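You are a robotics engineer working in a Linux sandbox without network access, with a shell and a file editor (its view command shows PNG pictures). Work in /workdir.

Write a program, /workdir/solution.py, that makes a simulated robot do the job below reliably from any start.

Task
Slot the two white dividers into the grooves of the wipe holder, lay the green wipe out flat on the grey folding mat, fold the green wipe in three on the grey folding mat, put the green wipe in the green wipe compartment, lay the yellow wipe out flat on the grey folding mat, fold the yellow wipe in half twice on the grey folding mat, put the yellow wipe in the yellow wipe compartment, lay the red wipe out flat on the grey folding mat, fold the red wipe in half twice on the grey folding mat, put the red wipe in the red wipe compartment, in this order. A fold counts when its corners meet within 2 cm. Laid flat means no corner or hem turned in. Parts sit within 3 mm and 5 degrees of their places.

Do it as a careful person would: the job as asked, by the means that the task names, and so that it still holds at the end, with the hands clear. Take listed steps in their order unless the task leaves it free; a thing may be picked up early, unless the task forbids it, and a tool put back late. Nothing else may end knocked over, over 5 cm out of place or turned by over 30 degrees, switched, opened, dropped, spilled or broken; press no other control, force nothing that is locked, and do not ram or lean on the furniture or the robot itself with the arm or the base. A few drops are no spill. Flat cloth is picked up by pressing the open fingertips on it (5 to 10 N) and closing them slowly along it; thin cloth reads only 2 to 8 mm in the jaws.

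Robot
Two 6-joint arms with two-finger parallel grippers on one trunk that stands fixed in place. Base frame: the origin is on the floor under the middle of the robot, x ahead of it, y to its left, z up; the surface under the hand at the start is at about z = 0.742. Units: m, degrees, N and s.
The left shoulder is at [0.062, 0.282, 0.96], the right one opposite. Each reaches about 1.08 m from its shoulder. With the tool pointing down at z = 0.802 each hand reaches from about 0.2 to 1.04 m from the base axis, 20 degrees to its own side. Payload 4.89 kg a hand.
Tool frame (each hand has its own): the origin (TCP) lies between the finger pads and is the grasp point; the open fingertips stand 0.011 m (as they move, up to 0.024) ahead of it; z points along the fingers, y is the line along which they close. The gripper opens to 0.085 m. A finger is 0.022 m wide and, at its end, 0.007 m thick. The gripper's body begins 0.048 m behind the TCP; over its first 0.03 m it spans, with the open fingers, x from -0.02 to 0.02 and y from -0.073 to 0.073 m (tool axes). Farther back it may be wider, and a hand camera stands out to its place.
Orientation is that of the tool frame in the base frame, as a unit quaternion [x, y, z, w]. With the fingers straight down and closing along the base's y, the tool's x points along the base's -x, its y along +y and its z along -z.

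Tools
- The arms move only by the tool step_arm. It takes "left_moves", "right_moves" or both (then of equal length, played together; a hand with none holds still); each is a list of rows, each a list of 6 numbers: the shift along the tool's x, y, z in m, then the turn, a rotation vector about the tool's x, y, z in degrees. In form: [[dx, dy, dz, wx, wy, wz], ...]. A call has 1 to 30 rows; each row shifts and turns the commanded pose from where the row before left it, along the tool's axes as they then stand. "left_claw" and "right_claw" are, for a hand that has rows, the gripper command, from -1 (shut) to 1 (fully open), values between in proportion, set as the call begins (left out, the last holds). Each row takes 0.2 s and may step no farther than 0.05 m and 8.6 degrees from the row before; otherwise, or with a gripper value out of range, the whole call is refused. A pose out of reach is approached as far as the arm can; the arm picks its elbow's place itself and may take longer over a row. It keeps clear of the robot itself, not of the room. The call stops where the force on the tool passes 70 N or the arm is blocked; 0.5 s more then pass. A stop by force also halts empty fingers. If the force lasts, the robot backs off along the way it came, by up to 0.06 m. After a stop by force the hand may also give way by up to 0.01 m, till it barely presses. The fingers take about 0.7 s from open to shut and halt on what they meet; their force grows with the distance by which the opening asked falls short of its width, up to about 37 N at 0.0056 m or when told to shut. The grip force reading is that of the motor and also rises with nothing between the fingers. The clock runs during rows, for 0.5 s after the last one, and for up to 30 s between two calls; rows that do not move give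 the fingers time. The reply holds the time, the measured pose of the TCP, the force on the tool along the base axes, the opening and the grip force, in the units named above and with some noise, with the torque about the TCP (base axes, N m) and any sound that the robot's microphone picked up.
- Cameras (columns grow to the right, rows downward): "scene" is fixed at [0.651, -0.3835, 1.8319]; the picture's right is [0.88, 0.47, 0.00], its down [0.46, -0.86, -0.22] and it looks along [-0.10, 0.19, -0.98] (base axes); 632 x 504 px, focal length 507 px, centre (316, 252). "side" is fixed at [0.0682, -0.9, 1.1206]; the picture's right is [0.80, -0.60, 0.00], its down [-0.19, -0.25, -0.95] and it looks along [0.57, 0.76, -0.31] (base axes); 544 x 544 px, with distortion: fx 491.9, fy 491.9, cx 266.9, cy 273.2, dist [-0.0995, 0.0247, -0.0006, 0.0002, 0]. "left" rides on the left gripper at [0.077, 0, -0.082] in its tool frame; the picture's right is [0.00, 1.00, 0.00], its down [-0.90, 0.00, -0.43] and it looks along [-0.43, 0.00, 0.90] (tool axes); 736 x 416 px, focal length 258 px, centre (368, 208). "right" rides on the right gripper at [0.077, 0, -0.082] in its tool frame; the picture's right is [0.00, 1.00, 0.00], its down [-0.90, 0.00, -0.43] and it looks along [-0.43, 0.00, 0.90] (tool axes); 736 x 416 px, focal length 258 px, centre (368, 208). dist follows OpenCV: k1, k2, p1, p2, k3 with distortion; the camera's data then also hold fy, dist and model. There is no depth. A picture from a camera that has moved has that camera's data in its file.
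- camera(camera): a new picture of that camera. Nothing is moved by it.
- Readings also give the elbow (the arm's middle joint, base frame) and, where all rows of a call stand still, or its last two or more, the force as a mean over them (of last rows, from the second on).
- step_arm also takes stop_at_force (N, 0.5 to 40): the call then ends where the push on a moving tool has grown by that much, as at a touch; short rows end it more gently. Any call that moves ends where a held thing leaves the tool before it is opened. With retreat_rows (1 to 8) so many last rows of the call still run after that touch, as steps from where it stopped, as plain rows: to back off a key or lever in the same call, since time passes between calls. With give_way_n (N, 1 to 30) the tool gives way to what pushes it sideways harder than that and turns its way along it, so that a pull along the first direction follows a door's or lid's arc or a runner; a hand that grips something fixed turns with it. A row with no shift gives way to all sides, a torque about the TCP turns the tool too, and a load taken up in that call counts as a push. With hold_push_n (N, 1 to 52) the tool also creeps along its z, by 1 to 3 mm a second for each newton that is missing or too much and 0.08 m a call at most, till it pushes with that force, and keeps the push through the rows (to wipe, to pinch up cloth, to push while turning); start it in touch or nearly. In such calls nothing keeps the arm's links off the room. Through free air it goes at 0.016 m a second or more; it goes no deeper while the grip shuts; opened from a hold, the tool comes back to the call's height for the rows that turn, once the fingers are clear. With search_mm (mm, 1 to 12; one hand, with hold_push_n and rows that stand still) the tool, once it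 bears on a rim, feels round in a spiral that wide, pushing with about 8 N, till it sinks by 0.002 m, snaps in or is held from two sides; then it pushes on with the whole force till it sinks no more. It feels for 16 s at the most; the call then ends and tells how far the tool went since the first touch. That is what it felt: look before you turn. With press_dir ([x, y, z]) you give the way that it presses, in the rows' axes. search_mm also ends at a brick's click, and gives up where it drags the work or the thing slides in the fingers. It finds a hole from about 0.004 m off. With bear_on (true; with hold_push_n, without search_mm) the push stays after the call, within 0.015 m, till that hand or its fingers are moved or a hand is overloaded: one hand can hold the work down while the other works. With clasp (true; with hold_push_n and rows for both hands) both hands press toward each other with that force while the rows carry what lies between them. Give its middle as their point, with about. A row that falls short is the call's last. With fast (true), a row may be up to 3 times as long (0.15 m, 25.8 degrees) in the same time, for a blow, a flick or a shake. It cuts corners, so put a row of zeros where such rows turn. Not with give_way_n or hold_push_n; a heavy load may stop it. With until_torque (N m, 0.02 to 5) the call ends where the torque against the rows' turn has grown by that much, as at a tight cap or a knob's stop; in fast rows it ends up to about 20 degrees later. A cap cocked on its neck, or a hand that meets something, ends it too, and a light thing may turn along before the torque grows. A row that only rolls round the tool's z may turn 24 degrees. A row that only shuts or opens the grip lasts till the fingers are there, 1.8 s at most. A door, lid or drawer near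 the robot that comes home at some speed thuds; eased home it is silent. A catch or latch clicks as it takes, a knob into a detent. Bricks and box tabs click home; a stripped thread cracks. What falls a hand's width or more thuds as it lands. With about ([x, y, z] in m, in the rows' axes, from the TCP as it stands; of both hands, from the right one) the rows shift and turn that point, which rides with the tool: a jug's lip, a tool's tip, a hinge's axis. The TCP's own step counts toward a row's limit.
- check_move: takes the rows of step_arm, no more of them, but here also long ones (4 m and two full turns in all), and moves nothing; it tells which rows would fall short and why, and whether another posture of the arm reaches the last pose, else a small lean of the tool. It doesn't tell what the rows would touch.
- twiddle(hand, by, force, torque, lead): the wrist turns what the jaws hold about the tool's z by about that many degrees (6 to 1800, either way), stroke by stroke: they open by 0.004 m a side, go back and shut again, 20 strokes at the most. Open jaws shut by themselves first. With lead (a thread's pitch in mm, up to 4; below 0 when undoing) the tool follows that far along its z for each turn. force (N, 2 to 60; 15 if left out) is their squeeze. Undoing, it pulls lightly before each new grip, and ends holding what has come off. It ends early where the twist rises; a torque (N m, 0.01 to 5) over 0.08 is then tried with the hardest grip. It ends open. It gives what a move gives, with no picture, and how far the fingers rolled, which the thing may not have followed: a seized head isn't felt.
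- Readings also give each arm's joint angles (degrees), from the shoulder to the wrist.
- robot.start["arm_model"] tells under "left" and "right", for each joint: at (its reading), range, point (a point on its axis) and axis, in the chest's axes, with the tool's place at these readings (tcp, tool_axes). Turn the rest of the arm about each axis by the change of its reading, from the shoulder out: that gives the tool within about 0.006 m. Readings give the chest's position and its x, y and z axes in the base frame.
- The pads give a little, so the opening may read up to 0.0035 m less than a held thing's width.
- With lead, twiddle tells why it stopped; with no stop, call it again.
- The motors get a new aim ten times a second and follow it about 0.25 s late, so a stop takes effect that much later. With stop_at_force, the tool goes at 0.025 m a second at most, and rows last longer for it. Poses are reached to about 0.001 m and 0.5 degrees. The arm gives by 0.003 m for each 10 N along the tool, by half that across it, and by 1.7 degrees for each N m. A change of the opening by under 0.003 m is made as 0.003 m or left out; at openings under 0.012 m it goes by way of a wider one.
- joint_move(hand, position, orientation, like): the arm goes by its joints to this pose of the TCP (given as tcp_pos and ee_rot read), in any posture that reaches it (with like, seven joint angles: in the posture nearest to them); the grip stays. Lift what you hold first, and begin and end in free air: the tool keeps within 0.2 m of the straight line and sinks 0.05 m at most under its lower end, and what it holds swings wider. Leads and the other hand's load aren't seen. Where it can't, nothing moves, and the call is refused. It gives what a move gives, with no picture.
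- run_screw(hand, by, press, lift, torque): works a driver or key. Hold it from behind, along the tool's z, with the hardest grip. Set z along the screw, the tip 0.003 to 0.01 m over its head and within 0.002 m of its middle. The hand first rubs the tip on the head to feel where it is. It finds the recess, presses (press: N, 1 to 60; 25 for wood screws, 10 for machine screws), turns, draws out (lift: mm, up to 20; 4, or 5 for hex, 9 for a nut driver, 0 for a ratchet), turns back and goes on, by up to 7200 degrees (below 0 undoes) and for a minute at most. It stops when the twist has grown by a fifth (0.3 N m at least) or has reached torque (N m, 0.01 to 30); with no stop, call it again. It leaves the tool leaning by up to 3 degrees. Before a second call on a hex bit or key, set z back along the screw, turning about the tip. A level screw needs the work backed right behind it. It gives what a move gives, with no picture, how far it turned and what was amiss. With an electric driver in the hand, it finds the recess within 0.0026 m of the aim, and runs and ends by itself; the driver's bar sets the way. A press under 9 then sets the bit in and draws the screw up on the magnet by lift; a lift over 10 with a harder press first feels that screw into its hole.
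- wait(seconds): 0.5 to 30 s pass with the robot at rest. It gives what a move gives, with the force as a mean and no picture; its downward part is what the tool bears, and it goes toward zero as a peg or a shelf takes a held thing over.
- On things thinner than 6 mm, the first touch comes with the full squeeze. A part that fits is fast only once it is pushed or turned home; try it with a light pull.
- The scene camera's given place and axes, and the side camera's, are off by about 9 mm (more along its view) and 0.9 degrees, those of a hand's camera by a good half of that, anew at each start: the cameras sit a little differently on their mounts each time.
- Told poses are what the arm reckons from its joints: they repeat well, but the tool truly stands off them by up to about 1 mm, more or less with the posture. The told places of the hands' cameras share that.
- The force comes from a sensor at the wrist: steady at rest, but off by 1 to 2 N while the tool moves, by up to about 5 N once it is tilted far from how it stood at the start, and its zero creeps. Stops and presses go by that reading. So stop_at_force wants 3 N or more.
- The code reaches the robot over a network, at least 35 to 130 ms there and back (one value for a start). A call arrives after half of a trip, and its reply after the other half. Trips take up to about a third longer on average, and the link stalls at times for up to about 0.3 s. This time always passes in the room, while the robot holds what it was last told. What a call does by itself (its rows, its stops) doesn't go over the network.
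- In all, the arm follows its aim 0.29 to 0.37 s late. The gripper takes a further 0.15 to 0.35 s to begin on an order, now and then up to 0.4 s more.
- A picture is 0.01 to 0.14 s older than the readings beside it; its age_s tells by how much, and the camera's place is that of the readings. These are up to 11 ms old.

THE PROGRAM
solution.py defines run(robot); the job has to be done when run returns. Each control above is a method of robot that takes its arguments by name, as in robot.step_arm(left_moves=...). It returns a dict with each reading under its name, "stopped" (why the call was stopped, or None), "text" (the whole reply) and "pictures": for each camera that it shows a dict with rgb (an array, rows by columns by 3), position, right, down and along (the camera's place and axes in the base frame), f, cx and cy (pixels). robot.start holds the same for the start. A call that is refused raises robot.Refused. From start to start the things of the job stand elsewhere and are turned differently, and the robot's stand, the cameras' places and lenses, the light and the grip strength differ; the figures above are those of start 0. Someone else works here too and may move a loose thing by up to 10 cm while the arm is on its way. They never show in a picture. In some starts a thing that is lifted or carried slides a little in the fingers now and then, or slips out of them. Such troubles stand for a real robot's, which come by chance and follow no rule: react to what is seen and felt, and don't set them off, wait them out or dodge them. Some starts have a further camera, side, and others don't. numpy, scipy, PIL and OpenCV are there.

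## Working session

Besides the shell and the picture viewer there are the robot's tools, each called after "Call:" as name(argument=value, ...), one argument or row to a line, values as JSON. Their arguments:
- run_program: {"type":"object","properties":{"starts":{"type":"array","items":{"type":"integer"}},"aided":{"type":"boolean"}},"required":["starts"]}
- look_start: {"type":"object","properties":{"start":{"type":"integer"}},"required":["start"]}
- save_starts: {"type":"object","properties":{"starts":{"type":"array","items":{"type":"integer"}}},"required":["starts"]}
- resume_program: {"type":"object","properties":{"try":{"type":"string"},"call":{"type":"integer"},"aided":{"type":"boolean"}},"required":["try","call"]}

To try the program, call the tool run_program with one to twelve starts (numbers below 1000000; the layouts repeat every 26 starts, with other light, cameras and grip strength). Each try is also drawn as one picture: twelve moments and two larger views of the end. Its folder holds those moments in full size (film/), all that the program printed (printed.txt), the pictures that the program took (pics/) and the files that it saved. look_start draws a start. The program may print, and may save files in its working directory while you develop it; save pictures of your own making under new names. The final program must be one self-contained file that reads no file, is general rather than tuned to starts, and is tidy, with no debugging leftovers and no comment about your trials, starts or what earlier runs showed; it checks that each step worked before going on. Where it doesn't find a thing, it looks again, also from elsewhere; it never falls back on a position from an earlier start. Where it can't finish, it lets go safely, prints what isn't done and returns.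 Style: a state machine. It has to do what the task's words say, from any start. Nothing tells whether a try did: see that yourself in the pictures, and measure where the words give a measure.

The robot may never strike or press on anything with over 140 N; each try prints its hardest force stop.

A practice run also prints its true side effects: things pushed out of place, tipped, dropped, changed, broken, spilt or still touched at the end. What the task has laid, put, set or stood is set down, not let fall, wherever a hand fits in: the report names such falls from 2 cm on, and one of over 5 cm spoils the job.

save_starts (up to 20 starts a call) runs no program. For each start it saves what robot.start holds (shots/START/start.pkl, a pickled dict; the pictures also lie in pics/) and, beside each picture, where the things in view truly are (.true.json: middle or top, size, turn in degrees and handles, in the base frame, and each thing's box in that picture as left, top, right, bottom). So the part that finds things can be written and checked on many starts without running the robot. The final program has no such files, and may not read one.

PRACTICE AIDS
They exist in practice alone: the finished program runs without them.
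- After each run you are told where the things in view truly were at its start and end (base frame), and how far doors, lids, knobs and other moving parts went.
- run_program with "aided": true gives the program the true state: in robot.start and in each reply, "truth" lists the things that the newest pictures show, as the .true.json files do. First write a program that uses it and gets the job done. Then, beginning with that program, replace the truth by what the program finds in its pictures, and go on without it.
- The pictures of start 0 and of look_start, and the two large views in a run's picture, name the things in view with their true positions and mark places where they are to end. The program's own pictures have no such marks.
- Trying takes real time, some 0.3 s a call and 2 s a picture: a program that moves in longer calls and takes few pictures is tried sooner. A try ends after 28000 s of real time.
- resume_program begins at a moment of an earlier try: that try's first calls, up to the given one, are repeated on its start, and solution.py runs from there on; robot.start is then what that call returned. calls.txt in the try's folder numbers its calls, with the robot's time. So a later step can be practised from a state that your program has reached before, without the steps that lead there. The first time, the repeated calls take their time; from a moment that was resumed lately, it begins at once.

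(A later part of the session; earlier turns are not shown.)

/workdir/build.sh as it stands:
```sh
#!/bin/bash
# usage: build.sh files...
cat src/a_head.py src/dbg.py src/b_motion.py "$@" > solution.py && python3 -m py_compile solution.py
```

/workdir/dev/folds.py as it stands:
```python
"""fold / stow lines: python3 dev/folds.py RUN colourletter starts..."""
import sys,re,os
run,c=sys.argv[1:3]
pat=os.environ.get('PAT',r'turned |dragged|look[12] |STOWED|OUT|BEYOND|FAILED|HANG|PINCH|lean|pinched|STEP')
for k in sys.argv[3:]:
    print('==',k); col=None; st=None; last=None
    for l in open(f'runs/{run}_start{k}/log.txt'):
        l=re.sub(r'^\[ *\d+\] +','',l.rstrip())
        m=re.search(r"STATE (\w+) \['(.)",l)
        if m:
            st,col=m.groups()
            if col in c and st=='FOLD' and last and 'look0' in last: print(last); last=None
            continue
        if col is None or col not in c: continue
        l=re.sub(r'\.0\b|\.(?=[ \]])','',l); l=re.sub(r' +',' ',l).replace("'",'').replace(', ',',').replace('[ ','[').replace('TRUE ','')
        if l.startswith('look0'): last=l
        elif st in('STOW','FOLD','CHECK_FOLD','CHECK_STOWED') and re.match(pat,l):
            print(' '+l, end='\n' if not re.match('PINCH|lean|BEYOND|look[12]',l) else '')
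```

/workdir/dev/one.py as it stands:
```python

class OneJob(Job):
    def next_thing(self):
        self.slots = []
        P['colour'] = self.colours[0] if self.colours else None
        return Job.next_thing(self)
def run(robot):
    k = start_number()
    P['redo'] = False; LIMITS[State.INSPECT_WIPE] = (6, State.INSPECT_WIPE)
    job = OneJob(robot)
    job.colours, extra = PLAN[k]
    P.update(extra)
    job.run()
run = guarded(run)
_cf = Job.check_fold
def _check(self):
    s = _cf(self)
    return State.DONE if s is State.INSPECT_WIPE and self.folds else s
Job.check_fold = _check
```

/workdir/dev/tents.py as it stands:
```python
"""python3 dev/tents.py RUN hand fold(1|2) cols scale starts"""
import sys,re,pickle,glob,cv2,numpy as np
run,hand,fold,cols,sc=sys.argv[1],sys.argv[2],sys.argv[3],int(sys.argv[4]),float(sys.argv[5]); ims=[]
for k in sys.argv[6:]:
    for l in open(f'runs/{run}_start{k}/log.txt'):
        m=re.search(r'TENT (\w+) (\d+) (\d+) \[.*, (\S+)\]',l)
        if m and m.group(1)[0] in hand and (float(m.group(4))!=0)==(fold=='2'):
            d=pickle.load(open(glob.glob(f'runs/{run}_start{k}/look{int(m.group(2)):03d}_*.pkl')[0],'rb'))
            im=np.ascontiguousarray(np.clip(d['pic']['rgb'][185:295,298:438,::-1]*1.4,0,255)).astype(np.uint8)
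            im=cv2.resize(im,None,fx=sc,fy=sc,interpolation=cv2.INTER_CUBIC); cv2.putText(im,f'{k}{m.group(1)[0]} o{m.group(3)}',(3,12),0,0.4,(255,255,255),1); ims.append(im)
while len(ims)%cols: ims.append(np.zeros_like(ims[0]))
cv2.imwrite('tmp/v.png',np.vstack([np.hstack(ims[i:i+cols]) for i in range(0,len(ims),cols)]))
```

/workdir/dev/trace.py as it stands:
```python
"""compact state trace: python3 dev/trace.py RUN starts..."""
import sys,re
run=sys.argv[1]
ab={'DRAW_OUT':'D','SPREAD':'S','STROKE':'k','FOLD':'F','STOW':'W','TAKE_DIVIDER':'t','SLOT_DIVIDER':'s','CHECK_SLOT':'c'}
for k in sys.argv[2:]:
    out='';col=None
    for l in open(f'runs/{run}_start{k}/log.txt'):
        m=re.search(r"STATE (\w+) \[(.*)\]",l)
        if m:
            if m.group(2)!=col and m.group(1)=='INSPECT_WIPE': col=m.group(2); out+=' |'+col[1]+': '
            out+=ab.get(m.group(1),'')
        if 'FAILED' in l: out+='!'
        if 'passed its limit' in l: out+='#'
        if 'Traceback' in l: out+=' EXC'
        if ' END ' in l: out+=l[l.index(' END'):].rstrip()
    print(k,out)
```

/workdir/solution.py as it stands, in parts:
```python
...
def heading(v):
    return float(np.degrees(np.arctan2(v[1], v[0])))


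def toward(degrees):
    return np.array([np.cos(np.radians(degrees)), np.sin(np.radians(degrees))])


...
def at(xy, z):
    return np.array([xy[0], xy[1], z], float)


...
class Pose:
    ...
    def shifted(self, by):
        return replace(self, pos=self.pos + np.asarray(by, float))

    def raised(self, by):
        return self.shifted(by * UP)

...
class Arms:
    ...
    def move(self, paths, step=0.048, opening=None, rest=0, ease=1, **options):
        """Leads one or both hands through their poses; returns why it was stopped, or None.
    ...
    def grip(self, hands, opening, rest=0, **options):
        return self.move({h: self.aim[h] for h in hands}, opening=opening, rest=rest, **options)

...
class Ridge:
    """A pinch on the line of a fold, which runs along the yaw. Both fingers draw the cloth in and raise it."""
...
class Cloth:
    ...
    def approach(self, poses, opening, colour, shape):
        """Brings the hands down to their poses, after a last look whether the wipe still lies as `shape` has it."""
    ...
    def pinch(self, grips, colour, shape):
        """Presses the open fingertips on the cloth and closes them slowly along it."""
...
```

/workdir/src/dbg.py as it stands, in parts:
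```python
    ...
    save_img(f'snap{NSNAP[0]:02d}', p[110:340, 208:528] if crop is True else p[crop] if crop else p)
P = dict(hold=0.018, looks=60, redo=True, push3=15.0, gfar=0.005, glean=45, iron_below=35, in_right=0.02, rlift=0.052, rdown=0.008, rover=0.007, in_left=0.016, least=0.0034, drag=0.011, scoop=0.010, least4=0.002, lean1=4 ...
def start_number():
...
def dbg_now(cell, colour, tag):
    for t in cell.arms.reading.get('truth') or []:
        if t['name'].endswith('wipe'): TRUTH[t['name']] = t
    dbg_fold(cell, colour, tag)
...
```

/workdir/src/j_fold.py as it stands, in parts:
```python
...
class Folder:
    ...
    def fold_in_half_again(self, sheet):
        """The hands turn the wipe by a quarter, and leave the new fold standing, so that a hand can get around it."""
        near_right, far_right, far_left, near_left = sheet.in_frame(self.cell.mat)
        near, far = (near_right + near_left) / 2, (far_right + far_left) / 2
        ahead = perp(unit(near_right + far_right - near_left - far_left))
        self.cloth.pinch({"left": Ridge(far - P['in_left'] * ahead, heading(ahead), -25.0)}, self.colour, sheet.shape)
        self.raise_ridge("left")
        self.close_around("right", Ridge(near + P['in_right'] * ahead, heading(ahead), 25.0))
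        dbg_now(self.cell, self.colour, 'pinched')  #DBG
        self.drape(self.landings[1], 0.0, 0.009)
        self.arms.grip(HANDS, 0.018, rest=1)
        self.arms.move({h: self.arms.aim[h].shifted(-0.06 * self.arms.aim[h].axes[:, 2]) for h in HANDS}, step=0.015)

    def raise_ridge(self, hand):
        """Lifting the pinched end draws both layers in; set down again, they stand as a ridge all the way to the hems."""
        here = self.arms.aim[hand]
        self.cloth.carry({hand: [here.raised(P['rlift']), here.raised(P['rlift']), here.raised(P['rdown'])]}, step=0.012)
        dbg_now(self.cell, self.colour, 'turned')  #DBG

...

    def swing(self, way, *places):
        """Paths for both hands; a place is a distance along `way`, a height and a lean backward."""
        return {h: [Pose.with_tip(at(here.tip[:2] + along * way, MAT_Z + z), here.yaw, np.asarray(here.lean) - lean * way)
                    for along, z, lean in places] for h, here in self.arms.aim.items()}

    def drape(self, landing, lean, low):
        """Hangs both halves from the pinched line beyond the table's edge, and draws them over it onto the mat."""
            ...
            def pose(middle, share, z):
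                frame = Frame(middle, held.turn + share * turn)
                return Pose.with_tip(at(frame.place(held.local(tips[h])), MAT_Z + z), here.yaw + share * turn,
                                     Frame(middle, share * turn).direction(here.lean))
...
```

View /workdir/tmp/v.png

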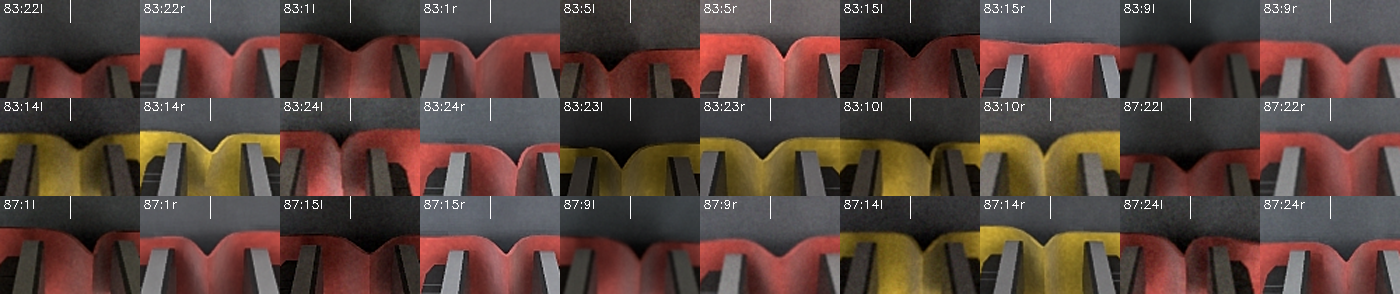

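```bash
cd /workdir && python3 - <<'E'
p='src/j_fold.py'; s=open(p).read()
a=s.index('        self.cloth.pinch({"left": Ridge(far - P'); b=s.index("        dbg_now(self.cell, self.colour, 'pinched')  #DBG\n        self.drape(self.landings[1]")
s=s[:a]+'''        grips = {"right": Ridge(near + P['in_right'] * ahead, heading(ahead), P['lean2']),
                 "left": Ridge(far - P['in_left'] * ahead, heading(ahead), -25.0)}
        self.stagger(replace(grips["right"], middle=near + P['in_drag'] * ahead), sheet.shape)
        self.cloth.pinch(grips, self.colour, sheet.shape)
'''+s[b:]
a=s.index('    def raise_ridge('); b=s.index('    def swing(')
s=s[:a]+'''    def stagger(self, ridge, shape):
        """Pushes the upper hem back a little, so that the fingers will bear on the lower one too."""
        arms = self.arms
        self.cloth.approach({"right": ridge.pose(ridge.opening).raised(0.004)}, ridge.opening, self.colour, shape)
        arms.grip(["right"], None, rest=3, hold_push_n=3)
        arms.move({"right": arms.aim["right"].shifted(at(P['drag'] * toward(ridge.yaw), 0.0))}, step=0.005, hold_push_n=3)
        arms.move({"right": arms.aim["right"].raised(0.03)}, step=0.02)

'''+s[b:]
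open(p,'w').write(s)
p='src/dbg.py'; s=open(p).read()
s=s.replace("in_right=0.02, rlift=0.052, rdown=0.008, rover=0.007","in_right=0.0085, lean2=25.0, in_drag=0.018")
open(p,'w').write(s)
E
cat > dev/plan.py <<'E'
A, B = {}, dict(in_right=0.0065, drag=0.009)
PLAN = {15:(['red'],A), 41:(['red'],B), 14:(['yellow'],A), 40:(['yellow'],B), 22:(['red'],A), 48:(['red'],B), 9:(['red'],A), 35:(['red'],B), 1:(['red'],A), 27:(['red'],B)}
E
./build.sh src/[c-k]_*.py dev/plan.py dev/one.py && python3 -c "import ast;ast.parse(open('solution.py').read())"
```

```text
(no output)
```

Call:
run_program(
  starts=[15,41,14,40,22,48,9,35,1,27],
  aided=true,
)

```text
start 15: the program ran to its end; ended at 174 s after 98 calls; force stops 0; side effects: none; picture: runs/088_start15/film.png
truly, at the start (base frame, m): white divider middle [0.801, -0.465, 0.78], turned -90.0 degrees; white divider middle [0.845, -0.465, 0.78], turned -90.0 degrees; green wipe middle [0.879, -0.055, 0.755], its own corners [[0.899, -0.019, 0.741], [0.836, 0.044, 0.754], [0.821, -0.149, 0.741], [0.955, -0.166, 0.743]], 35% lying open; grey folding mat top [0.588, -0.105, 0.741], turned -90.0 degrees; green wipe compartment top [0.694, -0.473, 0.744], turned -90.0 degrees; yellow wipe middle [0.502, 0.266, 0.754], its own corners [[0.509, 0.233, 0.741], [0.572, 0.181, 0.751], [0.485, 0.322, 0.751], [0.422, 0.372, 0.742]], 31% lying open; yellow wipe compartment top [0.532, -0.387, 0.744], turned -90.0 degrees; red wipe middle [0.824, 0.271, 0.757], its own corners [[0.801, 0.282, 0.741], [0.737, 0.229, 0.759], [0.847, 0.274, 0.764], [0.929, 0.318, 0.744]], 28% lying open; red wipe compartment top [0.532, -0.559, 0.744], turned -90.0 degrees
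truly, at the end (base frame, m): white divider middle [0.801, -0.465, 0.78], turned -90.0 degrees; white divider middle [0.845, -0.465, 0.78], turned -90.0 degrees; green wipe middle [0.879, -0.055, 0.755], its own corners [[0.899, -0.019, 0.741], [0.836, 0.044, 0.754], [0.821, -0.149, 0.741], [0.955, -0.166, 0.743]], 35% lying open; grey folding mat top [0.588, -0.105, 0.741], turned -90.0 degrees; green wipe compartment top [0.694, -0.473, 0.744], turned -90.0 degrees; yellow wipe middle [0.502, 0.266, 0.754], its own corners [[0.509, 0.233, 0.741], [0.572, 0.181, 0.751], [0.485, 0.322, 0.751], [0.422, 0.372, 0.742]], 31% lying open; yellow wipe compartment top [0.532, -0.387, 0.744], turned -90.0 degrees; red wipe middle [0.685, -0.039, 0.749], its own corners [[0.564, -0.096, 0.742], [0.698, 0.136, 0.753], [0.603, 0.027, 0.742], [0.717, -0.21, 0.749]], 47% lying open; red wipe compartment top [0.532, -0.559, 0.744], turned -90.0 degrees
spread: a hand did not get to its place
spread: the pinch did not catch the wipe
Not done: the red wipe

start 41: the program ran to its end; ended at 257 s after 151 calls; force stops 0; side effects: none; picture: runs/088_start41/film.png
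truly, at the start (base frame, m): white divider middle [0.801, -0.465, 0.78], turned -90.0 degrees; white divider middle [0.845, -0.465, 0.78], turned -90.0 degrees; green wipe middle [0.879, -0.055, 0.755], its own corners [[0.899, -0.02, 0.741], [0.836, 0.043, 0.754], [0.821, -0.149, 0.741], [0.955, -0.166, 0.743]], 35% lying open; grey folding mat top [0.588, -0.105, 0.741], turned -90.0 degrees; green wipe compartment top [0.694, -0.473, 0.744], turned -90.0 degrees; yellow wipe middle [0.502, 0.266, 0.754], its own corners [[0.509, 0.233, 0.741], [0.572, 0.181, 0.751], [0.485, 0.322, 0.751], [0.423, 0.372, 0.742]], 31% lying open; yellow wipe compartment top [0.532, -0.387, 0.744], turned -90.0 degrees; red wipe middle [0.824, 0.27, 0.757], its own corners [[0.802, 0.282, 0.741], [0.737, 0.228, 0.759], [0.847, 0.274, 0.764], [0.929, 0.318, 0.744]], 28% lying open; red wipe compartment top [0.532, -0.559, 0.744], turned -90.0 degrees
truly, at the end (base frame, m): white divider middle [0.801, -0.465, 0.78], turned -90.0 degrees; white divider middle [0.845, -0.465, 0.78], turned -90.0 degrees; green wipe middle [0.879, -0.055, 0.755], its own corners [[0.899, -0.02, 0.741], [0.836, 0.043, 0.754], [0.821, -0.149, 0.741], [0.955, -0.166, 0.743]], 35% lying open; grey folding mat top [0.588, -0.105, 0.741], turned -90.0 degrees; green wipe compartment top [0.694, -0.473, 0.744], turned -90.0 degrees; yellow wipe middle [0.502, 0.266, 0.754], its own corners [[0.509, 0.233, 0.741], [0.572, 0.181, 0.751], [0.485, 0.322, 0.751], [0.423, 0.372, 0.742]], 31% lying open; yellow wipe compartment top [0.532, -0.387, 0.744], turned -90.0 degrees; red wipe middle [0.551, -0.555, 0.751], its own corners [[0.482, -0.604, 0.753], [0.478, -0.622, 0.748], [0.481, -0.625, 0.746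], [0.501, -0.609, 0.745]], 26% lying open; red wipe compartment top [0.532, -0.559, 0.744], turned -90.0 degrees
Done.

start 14: the program ran to its end; ended at 241 s after 164 calls; force stops 0; side effects: none; picture: runs/088_start14/film.png
truly, at the start (base frame, m): white divider middle [0.901, -0.465, 0.78], turned -90.0 degrees; white divider middle [0.945, -0.465, 0.78], turned -90.0 degrees; green wipe middle [0.985, -0.047, 0.755], its own corners [[1.002, -0.011, 0.741], [0.937, 0.05, 0.761], [0.932, -0.134, 0.741], [1.046, -0.155, 0.744]], 32% lying open; grey folding mat top [0.688, -0.105, 0.741], turned -90.0 degrees; green wipe compartment top [0.794, -0.473, 0.744], turned -90.0 degrees; yellow wipe middle [0.605, 0.198, 0.759], its own corners [[0.567, 0.158, 0.741], [0.629, 0.104, 0.762], [0.689, 0.259, 0.741], [0.578, 0.287, 0.743]], 27% lying open; yellow wipe compartment top [0.632, -0.387, 0.744], turned -90.0 degrees; red wipe middle [0.891, 0.246, 0.757], its own corners [[0.861, 0.263, 0.741], [0.792, 0.205, 0.75], [0.973, 0.23, 0.742], [0.987, 0.302, 0.741]], 34% lying open; red wipe compartment top [0.632, -0.559, 0.744], turned -90.0 degrees
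truly, at the end (base frame, m): white divider middle [0.901, -0.465, 0.78], turned -90.0 degrees; white divider middle [0.945, -0.465, 0.78], turned -90.0 degrees; green wipe middle [0.985, -0.047, 0.755], its own corners [[1.002, -0.011, 0.741], [0.937, 0.05, 0.761], [0.932, -0.134, 0.741], [1.046, -0.155, 0.744]], 32% lying open; grey folding mat top [0.688, -0.105, 0.741], turned -90.0 degrees; green wipe compartment top [0.794, -0.473, 0.744], turned -90.0 degrees; yellow wipe middle [0.616, -0.088, 0.746], its own corners [[0.586, -0.233, 0.742], [0.557, -0.22, 0.744], [0.553, 0.05, 0.742], [0.55, 0.039, 0.742]], 48% lying open; yellow wipe compartment top [0.632, -0.387, 0.744], turned -90.0 degrees; red wipe middle [0.891, 0.246, 0.757], its own corners [[0.861, 0.263, 0.741], [0.792, 0.205, 0.75], [0.973, 0.23, 0.742], [0.987, 0.302, 0.741]], 34% lying open; red wipe compartment top [0.632, -0.559, 0.744], turned -90.0 degrees
fold: the pinch did not catch the wipe
fold: the pinch did not catch the wipe
Not done: the yellow wipe

start 40: the program ran to its end; ended at 185 s after 103 calls; force stops 0; side effects: none; picture: runs/088_start40/film.png
truly, at the start (base frame, m): white divider middle [0.901, -0.465, 0.78], turned -90.0 degrees; white divider middle [0.945, -0.465, 0.78], turned -90.0 degrees; green wipe middle [0.985, -0.047, 0.755], its own corners [[1.002, -0.011, 0.741], [0.937, 0.05, 0.761], [0.932, -0.134, 0.741], [1.046, -0.156, 0.744]], 32% lying open; grey folding mat top [0.688, -0.105, 0.741], turned -90.0 degrees; green wipe compartment top [0.794, -0.473, 0.744], turned -90.0 degrees; yellow wipe middle [0.605, 0.198, 0.759], its own corners [[0.567, 0.157, 0.741], [0.629, 0.104, 0.762], [0.689, 0.259, 0.741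], [0.578, 0.287, 0.743]], 27% lying open; yellow wipe compartment top [0.632, -0.387, 0.744], turned -90.0 degrees; red wipe middle [0.891, 0.246, 0.757], its own corners [[0.861, 0.263, 0.741], [0.792, 0.205, 0.75], [0.973, 0.229, 0.742], [0.987, 0.301, 0.741]], 34% lying open; red wipe compartment top [0.632, -0.559, 0.744], turned -90.0 degrees
truly, at the end (base frame, m): white divider middle [0.901, -0.465, 0.78], turned -90.0 degrees; white divider middle [0.945, -0.465, 0.78], turned -90.0 degrees; green wipe middle [0.985, -0.047, 0.755], its own corners [[1.002, -0.011, 0.741], [0.937, 0.05, 0.761], [0.932, -0.134, 0.741], [1.046, -0.156, 0.744]], 32% lying open; grey folding mat top [0.688, -0.105, 0.741], turned -90.0 degrees; green wipe compartment top [0.794, -0.473, 0.744], turned -90.0 degrees; yellow wipe middle [0.681, -0.117, 0.745], its own corners [[0.535, -0.001, 0.746], [0.806, 0.01, 0.751], [0.829, -0.165, 0.747], [0.561, -0.162, 0.747]], 77% lying open; yellow wipe compartment top [0.632, -0.387, 0.744], turned -90.0 degrees; red wipe middle [0.891, 0.246, 0.757], its own corners [[0.861, 0.263, 0.741], [0.792, 0.205, 0.75], [0.973, 0.229, 0.742], [0.987, 0.301, 0.741]], 34% lying open; red wipe compartment top [0.632, -0.559, 0.744], turned -90.0 degrees
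spread: a hand did not get to its place
Not done: the yellow wipe

start 22: the program ran to its end; ended at 267 s after 154 calls; force stops 1, the hardest at 70 N; side effects: none; picture: runs/088_start22/film.png
truly, at the start (base frame, m): white divider middle [0.701, -0.365, 0.78], turned -90.0 degrees; white divider middle [0.745, -0.365, 0.78], turned -90.0 degrees; green wipe middle [0.773, 0.044, 0.754], its own corners [[0.785, 0.085, 0.741], [0.719, 0.136, 0.751], [0.746, -0.054, 0.741], [0.843, -0.058, 0.743]], 34% lying open; grey folding mat top [0.488, -0.005, 0.741], turned -90.0 degrees; green wipe compartment top [0.594, -0.373, 0.744], turned -90.0 degrees; yellow wipe middle [0.43, 0.308, 0.756], its own corners [[0.41, 0.272, 0.741], [0.478, 0.209, 0.756], [0.455, 0.411, 0.741], [0.35, 0.363, 0.742]], 28% lying open; yellow wipe compartment top [0.432, -0.287, 0.744], turned -90.0 degrees; red wipe middle [0.723, 0.383, 0.755], its own corners [[0.694, 0.367, 0.741], [0.645, 0.306, 0.748], [0.828, 0.4, 0.741], [0.799, 0.49, 0.742]], 35% lying open; red wipe compartment top [0.432, -0.459, 0.744], turned -90.0 degrees
truly, at the end (base frame, m): white divider middle [0.701, -0.365, 0.78], turned -90.0 degrees; white divider middle [0.745, -0.365, 0.78], turned -90.0 degrees; green wipe middle [0.773, 0.044, 0.754], its own corners [[0.785, 0.085, 0.741], [0.719, 0.136, 0.751], [0.746, -0.054, 0.741], [0.843, -0.058, 0.743]], 34% lying open; grey folding mat top [0.488, -0.005, 0.741], turned -90.0 degrees; green wipe compartment top [0.594, -0.373, 0.744], turned -90.0 degrees; yellow wipe middle [0.43, 0.308, 0.756], its own corners [[0.41, 0.272, 0.741], [0.478, 0.209, 0.756], [0.455, 0.411, 0.741], [0.35, 0.363, 0.742]],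 28% lying open; yellow wipe compartment top [0.432, -0.287, 0.744], turned -90.0 degrees; red wipe middle [0.436, -0.458, 0.749], its own corners [[0.366, -0.523, 0.749], [0.377, -0.523, 0.747], [0.367, -0.519, 0.754], [0.363, -0.515, 0.75]], 26% lying open; red wipe compartment top [0.432, -0.459, 0.744], turned -90.0 degrees
spread: a hand did not get to its place
Done.

start 48: the program ran to its end; ended at 276 s after 166 calls; force stops 0; side effects: none; picture: runs/088_start48/film.png
truly, at the start (base frame, m): white divider middle [0.701, -0.365, 0.78], turned -90.0 degrees; white divider middle [0.745, -0.365, 0.78], turned -90.0 degrees; green wipe middle [0.773, 0.045, 0.754], its own corners [[0.785, 0.086, 0.741], [0.719, 0.136, 0.751], [0.746, -0.054, 0.741], [0.844, -0.058, 0.743]], 34% lying open; grey folding mat top [0.488, -0.005, 0.741], turned -90.0 degrees; green wipe compartment top [0.594, -0.373, 0.744], turned -90.0 degrees; yellow wipe middle [0.43, 0.308, 0.756], its own corners [[0.41, 0.272, 0.741], [0.478, 0.209, 0.756], [0.455, 0.411, 0.741], [0.35, 0.363, 0.742]], 28% lying open; yellow wipe compartment top [0.432, -0.287, 0.744], turned -90.0 degrees; red wipe middle [0.723, 0.384, 0.755], its own corners [[0.694, 0.367, 0.741], [0.644, 0.306, 0.748], [0.828, 0.401, 0.741], [0.799, 0.49, 0.742]], 35% lying open; red wipe compartment top [0.432, -0.459, 0.744], turned -90.0 degrees
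truly, at the end (base frame, m): white divider middle [0.701, -0.365, 0.78], turned -90.0 degrees; white divider middle [0.745, -0.365, 0.78], turned -90.0 degrees; green wipe middle [0.773, 0.045, 0.754], its own corners [[0.785, 0.086, 0.741], [0.719, 0.136, 0.751], [0.746, -0.054, 0.741], [0.844, -0.058, 0.743]], 34% lying open; grey folding mat top [0.488, -0.005, 0.741], turned -90.0 degrees; green wipe compartment top [0.594, -0.373, 0.744], turned -90.0 degrees; yellow wipe middle [0.43, 0.308, 0.756], its own corners [[0.41, 0.272, 0.741], [0.478, 0.209, 0.756], [0.455, 0.411, 0.741], [0.35, 0.363, 0.742]], 28% lying open; yellow wipe compartment top [0.432, -0.287, 0.744], turned -90.0 degrees; red wipe middle [0.431, -0.458, 0.748], its own corners [[0.363, -0.523, 0.746], [0.362, -0.52, 0.747], [0.366, -0.522, 0.754], [0.37, -0.521, 0.745]], 25% lying open; red wipe compartment top [0.432, -0.459, 0.744], turned -90.0 degrees
Done.

start 9: the program ran to its end; ended at 260 s after 154 calls; force stops 0; side effects: none; picture: runs/088_start9/film.png
truly, at the start (base frame, m): white divider middle [0.851, -0.315, 0.78], turned -90.0 degrees; white divider middle [0.895, -0.315, 0.78], turned -90.0 degrees; green wipe middle [0.945, 0.1, 0.756], its own corners [[0.969, 0.131, 0.741], [0.907, 0.194, 0.763], [0.848, 0.034, 0.741], [0.963, -0.002, 0.745]], 31% lying open; grey folding mat top [0.638, 0.045, 0.741], turned -90.0 degrees; green wipe compartment top [0.744, -0.323, 0.744], turned -90.0 degrees; yellow wipe middle [0.548, 0.394, 0.756], its own corners [[0.52, 0.358, 0.741], [0.583, 0.293, 0.75], [0.608, 0.481, 0.741], [0.471, 0.508, 0.744]], 36% lying open; yellow wipe compartment top [0.582, -0.237, 0.744], turned -90.0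 degrees; red wipe middle [0.806, 0.421, 0.756], its own corners [[0.778, 0.449, 0.741], [0.701, 0.412, 0.753], [0.884, 0.385, 0.742], [0.916, 0.487, 0.746]], 35% lying open; red wipe compartment top [0.582, -0.409, 0.744], turned -90.0 degrees
truly, at the end (base frame, m): white divider middle [0.851, -0.315, 0.78], turned -90.0 degrees; white divider middle [0.895, -0.315, 0.78], turned -90.0 degrees; green wipe middle [0.945, 0.1, 0.756], its own corners [[0.969, 0.131, 0.741], [0.907, 0.194, 0.763], [0.848, 0.034, 0.741], [0.963, -0.002, 0.745]], 31% lying open; grey folding mat top [0.638, 0.045, 0.741], turned -90.0 degrees; green wipe compartment top [0.744, -0.323, 0.744], turned -90.0 degrees; yellow wipe middle [0.548, 0.394, 0.756], its own corners [[0.52, 0.358, 0.741], [0.583, 0.293, 0.75], [0.608, 0.481, 0.741], [0.471, 0.508, 0.744]], 36% lying open; yellow wipe compartment top [0.582, -0.237, 0.744], turned -90.0 degrees; red wipe middle [0.59, -0.412, 0.748], its own corners [[0.533, -0.485, 0.745], [0.523, -0.482, 0.747], [0.515, -0.468, 0.753], [0.546, -0.459, 0.775]], 28% lying open; red wipe compartment top [0.582, -0.409, 0.744], turned -90.0 degrees
Done.

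start 35: the program ran to its end; ended at 159 s after 106 calls; force stops 0; side effects: none; picture: runs/088_start35/film.png
truly, at the start (base frame, m): white divider middle [0.851, -0.315, 0.78], turned -90.0 degrees; white divider middle [0.895, -0.315, 0.78], turned -90.0 degrees; green wipe middle [0.945, 0.1, 0.756], its own corners [[0.969, 0.131, 0.741], [0.907, 0.194, 0.763], [0.848, 0.034, 0.741], [0.963, -0.002, 0.745]], 31% lying open; grey folding mat top [0.638, 0.045, 0.741], turned -90.0 degrees; green wipe compartment top [0.744, -0.323, 0.744], turned -90.0 degrees; yellow wipe middle [0.548, 0.394, 0.756], its own corners [[0.52, 0.358, 0.741], [0.583, 0.293, 0.75], [0.608, 0.481, 0.741], [0.471, 0.508, 0.744]], 36% lying open; yellow wipe compartment top [0.582, -0.237, 0.744], turned -90.0 degrees; red wipe middle [0.806, 0.421, 0.756], its own corners [[0.778, 0.449, 0.741], [0.701, 0.412, 0.753], [0.884, 0.385, 0.742], [0.916, 0.487, 0.746]], 35% lying open; red wipe compartment top [0.582, -0.409, 0.744], turned -90.0 degrees
truly, at the end (base frame, m): white divider middle [0.851, -0.315, 0.78], turned -90.0 degrees; white divider middle [0.895, -0.315, 0.78], turned -90.0 degrees; green wipe middle [0.945, 0.1, 0.756], its own corners [[0.969, 0.131, 0.741], [0.907, 0.194, 0.763], [0.848, 0.034, 0.741], [0.963, -0.002, 0.745]], 31% lying open; grey folding mat top [0.638, 0.045, 0.741], turned -90.0 degrees; green wipe compartment top [0.744, -0.323, 0.744], turned -90.0 degrees; yellow wipe middle [0.548, 0.394, 0.756], its own corners [[0.52, 0.358, 0.741], [0.583, 0.293, 0.75], [0.608, 0.481, 0.741], [0.471, 0.508, 0.744]], 36% lying open; yellow wipe compartment top [0.582, -0.237, 0.744], turned -90.0 degrees;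 red wipe middle [0.551, 0.011, 0.746], its own corners [[0.493, -0.064, 0.747], [0.457, -0.004, 0.747], [0.458, -0.01, 0.742], [0.495, -0.061, 0.745]], 30% lying open; red wipe compartment top [0.582, -0.409, 0.744], turned -90.0 degrees
Not done: the red wipe

start 1: the program ran to its end; ended at 213 s after 113 calls; force stops 0; side effects: none; picture: runs/088_start1/film.png
truly, at the start (base frame, m): white divider middle [0.751, -0.365, 0.78], turned -90.0 degrees; white divider middle [0.795, -0.365, 0.78], turned -90.0 degrees; green wipe middle [0.838, 0.109, 0.756], its own corners [[0.867, 0.136, 0.741], [0.816, 0.205, 0.761], [0.777, 0.029, 0.741], [0.871, 0.015, 0.743]], 26% lying open; grey folding mat top [0.538, -0.005, 0.741], turned -90.0 degrees; green wipe compartment top [0.644, -0.373, 0.744], turned -90.0 degrees; yellow wipe middle [0.483, 0.298, 0.756], its own corners [[0.459, 0.273, 0.741], [0.521, 0.205, 0.758], [0.55, 0.387, 0.741], [0.451, 0.408, 0.742]], 30% lying open; yellow wipe compartment top [0.482, -0.287, 0.744], turned -90.0 degrees; red wipe middle [0.72, 0.34, 0.755], its own corners [[0.682, 0.363, 0.741], [0.62, 0.293, 0.756], [0.81, 0.3, 0.741], [0.819, 0.416, 0.742]], 33% lying open; red wipe compartment top [0.482, -0.459, 0.744], turned -90.0 degrees
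truly, at the end (base frame, m): white divider middle [0.751, -0.365, 0.78], turned -90.0 degrees; white divider middle [0.795, -0.365, 0.78], turned -90.0 degrees; green wipe middle [0.838, 0.109, 0.756], its own corners [[0.867, 0.136, 0.741], [0.816, 0.205, 0.761], [0.777, 0.029, 0.741], [0.871, 0.015, 0.743]], 26% lying open; grey folding mat top [0.538, -0.005, 0.741], turned -90.0 degrees; green wipe compartment top [0.644, -0.373, 0.744], turned -90.0 degrees; yellow wipe middle [0.483, 0.298, 0.756], its own corners [[0.459, 0.273, 0.741], [0.521, 0.205, 0.758], [0.55, 0.387, 0.741], [0.451, 0.408, 0.742]], 30% lying open; yellow wipe compartment top [0.482, -0.287, 0.744], turned -90.0 degrees; red wipe middle [0.597, 0.128, 0.749], its own corners [[0.529, -0.038, 0.747], [0.535, 0.139, 0.742], [0.712, 0.117, 0.758], [0.527, 0.123, 0.745]], 37% lying open; red wipe compartment top [0.482, -0.459, 0.744], turned -90.0 degrees
Not done: the red wipe

start 27: the program ran to its end; ended at 221 s after 138 calls; force stops 0; side effects: none; picture: runs/088_start27/film.png
truly, at the start (base frame, m): white divider middle [0.751, -0.365, 0.78], turned -90.0 degrees; white divider middle [0.795, -0.365, 0.78], turned -90.0 degrees; green wipe middle [0.838, 0.109, 0.756], its own corners [[0.867, 0.136, 0.741], [0.816, 0.206, 0.761], [0.777, 0.029, 0.741], [0.871, 0.016, 0.743]], 26% lying open; grey folding mat top [0.538, -0.005, 0.741], turned -90.0 degrees; green wipe compartment top [0.644, -0.373, 0.744], turned -90.0 degrees; yellow wipe middle [0.483, 0.299, 0.756], its own corners [[0.458, 0.273, 0.741], [0.521, 0.206, 0.758], [0.549, 0.387, 0.741], [0.451, 0.408, 0.742]], 30% lying open; yellow wipe compartment top [0.482, -0.287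, 0.744], turned -90.0 degrees; red wipe middle [0.72, 0.341, 0.755], its own corners [[0.682, 0.363, 0.741], [0.62, 0.293, 0.756], [0.81, 0.301, 0.741], [0.819, 0.417, 0.742]], 33% lying open; red wipe compartment top [0.482, -0.459, 0.744], turned -90.0 degrees
truly, at the end (base frame, m): white divider middle [0.751, -0.365, 0.78], turned -90.0 degrees; white divider middle [0.795, -0.365, 0.78], turned -90.0 degrees; green wipe middle [0.838, 0.109, 0.756], its own corners [[0.867, 0.136, 0.741], [0.816, 0.206, 0.761], [0.777, 0.029, 0.741], [0.871, 0.016, 0.743]], 26% lying open; grey folding mat top [0.538, -0.005, 0.741], turned -90.0 degrees; green wipe compartment top [0.644, -0.373, 0.744], turned -90.0 degrees; yellow wipe middle [0.483, 0.299, 0.756], its own corners [[0.458, 0.273, 0.741], [0.521, 0.206, 0.758], [0.549, 0.387, 0.741], [0.451, 0.408, 0.742]], 30% lying open; yellow wipe compartment top [0.482, -0.287, 0.744], turned -90.0 degrees; red wipe middle [0.521, 0.006, 0.749], its own corners [[0.414, 0.059, 0.749], [0.475, -0.082, 0.752], [0.477, -0.082, 0.754], [0.424, 0.042, 0.749]], 34% lying open; red wipe compartment top [0.482, -0.459, 0.744], turned -90.0 degrees
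spread: the wipe slipped from the fingers
Not done: the red wipe
```

```bash
cd /workdir; S="15 14 22 9 1 41 40 48 35 27"; python3 dev/trace.py 088 $S | cut -c1-30;  PAT='look[12] |STOWED|FAILED|HANG|PINCH' python3 dev/folds.py 088 yr $S | grep -v look0 | cut -c1-230; python3 dev/tents.py 088 r 2 8 1.25 $S
```

```text
15  |r: DSSS!S!S END ['the red
14  |y: DSSSFF!F! END ['the ye
22  |r: DSSS!S#FFW END [] 266
9  |r: DSSkSFFW END [] 260
1  |r: DSSSSD END ['the red wi
41  |r: DSSSFFW END [] 257
40  |y: DSSS!SS END ['the yell
48  |r: DSSSSFFW END [] 276
35  |r: DSkFF END ['the red wi
27  |r: DS!SSFF END ['the red 
== 15
== 14
 PINCH [(l,R,0,0.0027),(r,R,0,0.0024)] HANG high 14,-17,-105 3,-2,-137 -1,272,-121 11,259,-117
 look1 y 0.53 -129,-133,1 -157,-118,4 -142,158,1 -144,145,1 max2d 32 3d 32 PINCH [(r,R,25,0),(l,R,-25,0)] FAILED the pinch did not catch the wipe
 look1 y 0.5 -123,-132,1 -151,-115,4 -136,157,1 -141,145,1 max2d 33 3d 33 PINCH [(r,R,25,0),(l,R,-25,0.0035)] FAILED the pinch did not catch the wipe
 look1 y 0.48 -103,-128,1 -132,-115,3 -136,155,1 -139,144,1 max2d 32 3d 32== 22
 PINCH [(l,R,0,0.0027),(r,R,0,0.0027)] HANG high 26,-4,-116 -13,-5,-124 8,261,-125 20,258,-121
 look1 r 0.51 -46,-125,1 -42,-117,19 -43,152,7 -44,151,1 max2d 9 3d 20 PINCH [(r,R,25,0.0048),(l,R,-25,0.0023)] HANG high 0,3,-131 26,-1,-112 -8,1,-126 -2,2,-133
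 look2 r 0.26 -48,-88,4 -41,-89,3 -48,-85,12 -51,-84,5 max2d 11 3d 12 PINCH 0.0036 HANG high 0.0023 -8,-61,-134 13,-65,-124 -11,-58,-130 -6,-54,-139
 STOWED r 0.26 -122,-519,8 -111,-519,6 -121,-515,13 -125,-511,9 max2d 16 3d 16
== 9
 PINCH [(l,R,0,0.0027),(r,R,0,0.0027)] HANG high 2,-12,-123 8,-8,-125 15,265,-120 -12,249,-123
 look1 r 0.53 -143,-128,9 -146,-124,1 -145,151,2 -137,135,26 max2d 18 3d 30 PINCH [(r,R,25,0.0048),(l,R,-25,0.0044)] HANG high 15,11,-126 13,6,-131 3,8,-132 -25,4,-114
 look2 r 0.27 -134,-112,1 -143,-111,4 -144,-108,7 -127,-96,33 max2d 22 3d 36 PINCH 0.0036 HANG high 0.0027 2,-66,-122 -0,-72,-127 -6,-57,-134 -50,-30,-105
 STOWED r 0.28 -105,-531,4 -115,-528,6 -123,-514,12 -92,-505,34 max2d 33 3d 43
== 1
== 41
 PINCH [(l,R,0,0.0025),(r,R,0,0.0027)] HANG high -6,268,-118 26,261,-113 11,-17,-122 2,-3,-124
 look1 r 0.51 -110,155,6 -113,151,1 -115,-128,1 -114,-117,3 max2d 11 3d 11 PINCH [(r,R,25,0.0027),(l,R,-25,0.0055)] HANG high -8,53,-130 3,5,-131 3,2,-131 13,26,-112
 look2 r 0.25 -121,40,1 -115,-3,4 -114,-13,5 -100,14,2 max2d 43 3d 44 PINCH 0.0035 HANG high 0.0027 -10,-35,-123 0,-56,-134 -2,-61,-132 6,-42,-115
 STOWED r 0.26 -107,-499,12 -111,-517,7 -108,-520,5 -88,-504,4 max2d 26 3d 27
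== 40
== 48
 PINCH [(l,R,0,0.0028),(r,R,0,0.0028)] HANG high 9,-17,-123 16,261,-117 4,259,-123 6,-12,-121
 look1 r 0.5 -45,-128,5 -46,151,1 -45,149,6 -43,-125,6 max2d 4 3d 5 PINCH [(r,R,25,0.0031),(l,R,-25,0.0028)] HANG high 5,-7,-130 1,-0,-131 -9,-1,-120 13,7,-123
 look2 r 0.26 -46,-84,3 -48,-83,4 -44,-83,9 -40,-81,1 max2d 8 3d 9 PINCH 0.0056 HANG high 0.0056 13,-54,-133 7,-44,-135 4,-53,-122 18,-49,-129
 STOWED r 0.25 -125,-518,5 -126,-515,6 -122,-517,13 -118,-516,4 max2d 8 3d 10
== 35
 PINCH [(l,R,0,0.0028),(r,R,0,0.0024)] HANG high -6,261,-125 14,261,-118 11,-13,-123 -5,-13,-122
 look1 r 0.5 -144,149,4 -145,149,1 -144,-127,1 -141,-126,4 max2d 3 3d 4 PINCH [(r,R,25,0.0024),(l,R,-25,0.0028)] HANG high -17,-1,-124 0,73,-166 8,62,-167 1,8,-127
 look2 r 0.3 -145,-109,6 -181,-49,6 -180,-55,1 -143,-106,4 max2d 6 3d 8== 27
 PINCH [(l,R,0,0.0027),(r,R,0,0.0024)] HANG high 11,-14,-121 7,-13,-120 -15,261,-119 6,258,-122
 look1 r 0.52 -60,-125,1 -59,-125,3 -57,150,17 -61,147,11 max2d 5 3d 8 PINCH [(r,R,25,0.0024),(l,R,-25,0.0044)] HANG high 73,133,-153 -3,13,-129 -13,10,-125 -37,164,-179
 look2 r 0.34 -123,65,8 -62,-76,11 -60,-76,13 -113,48,8 max2d 20 3d 20
```

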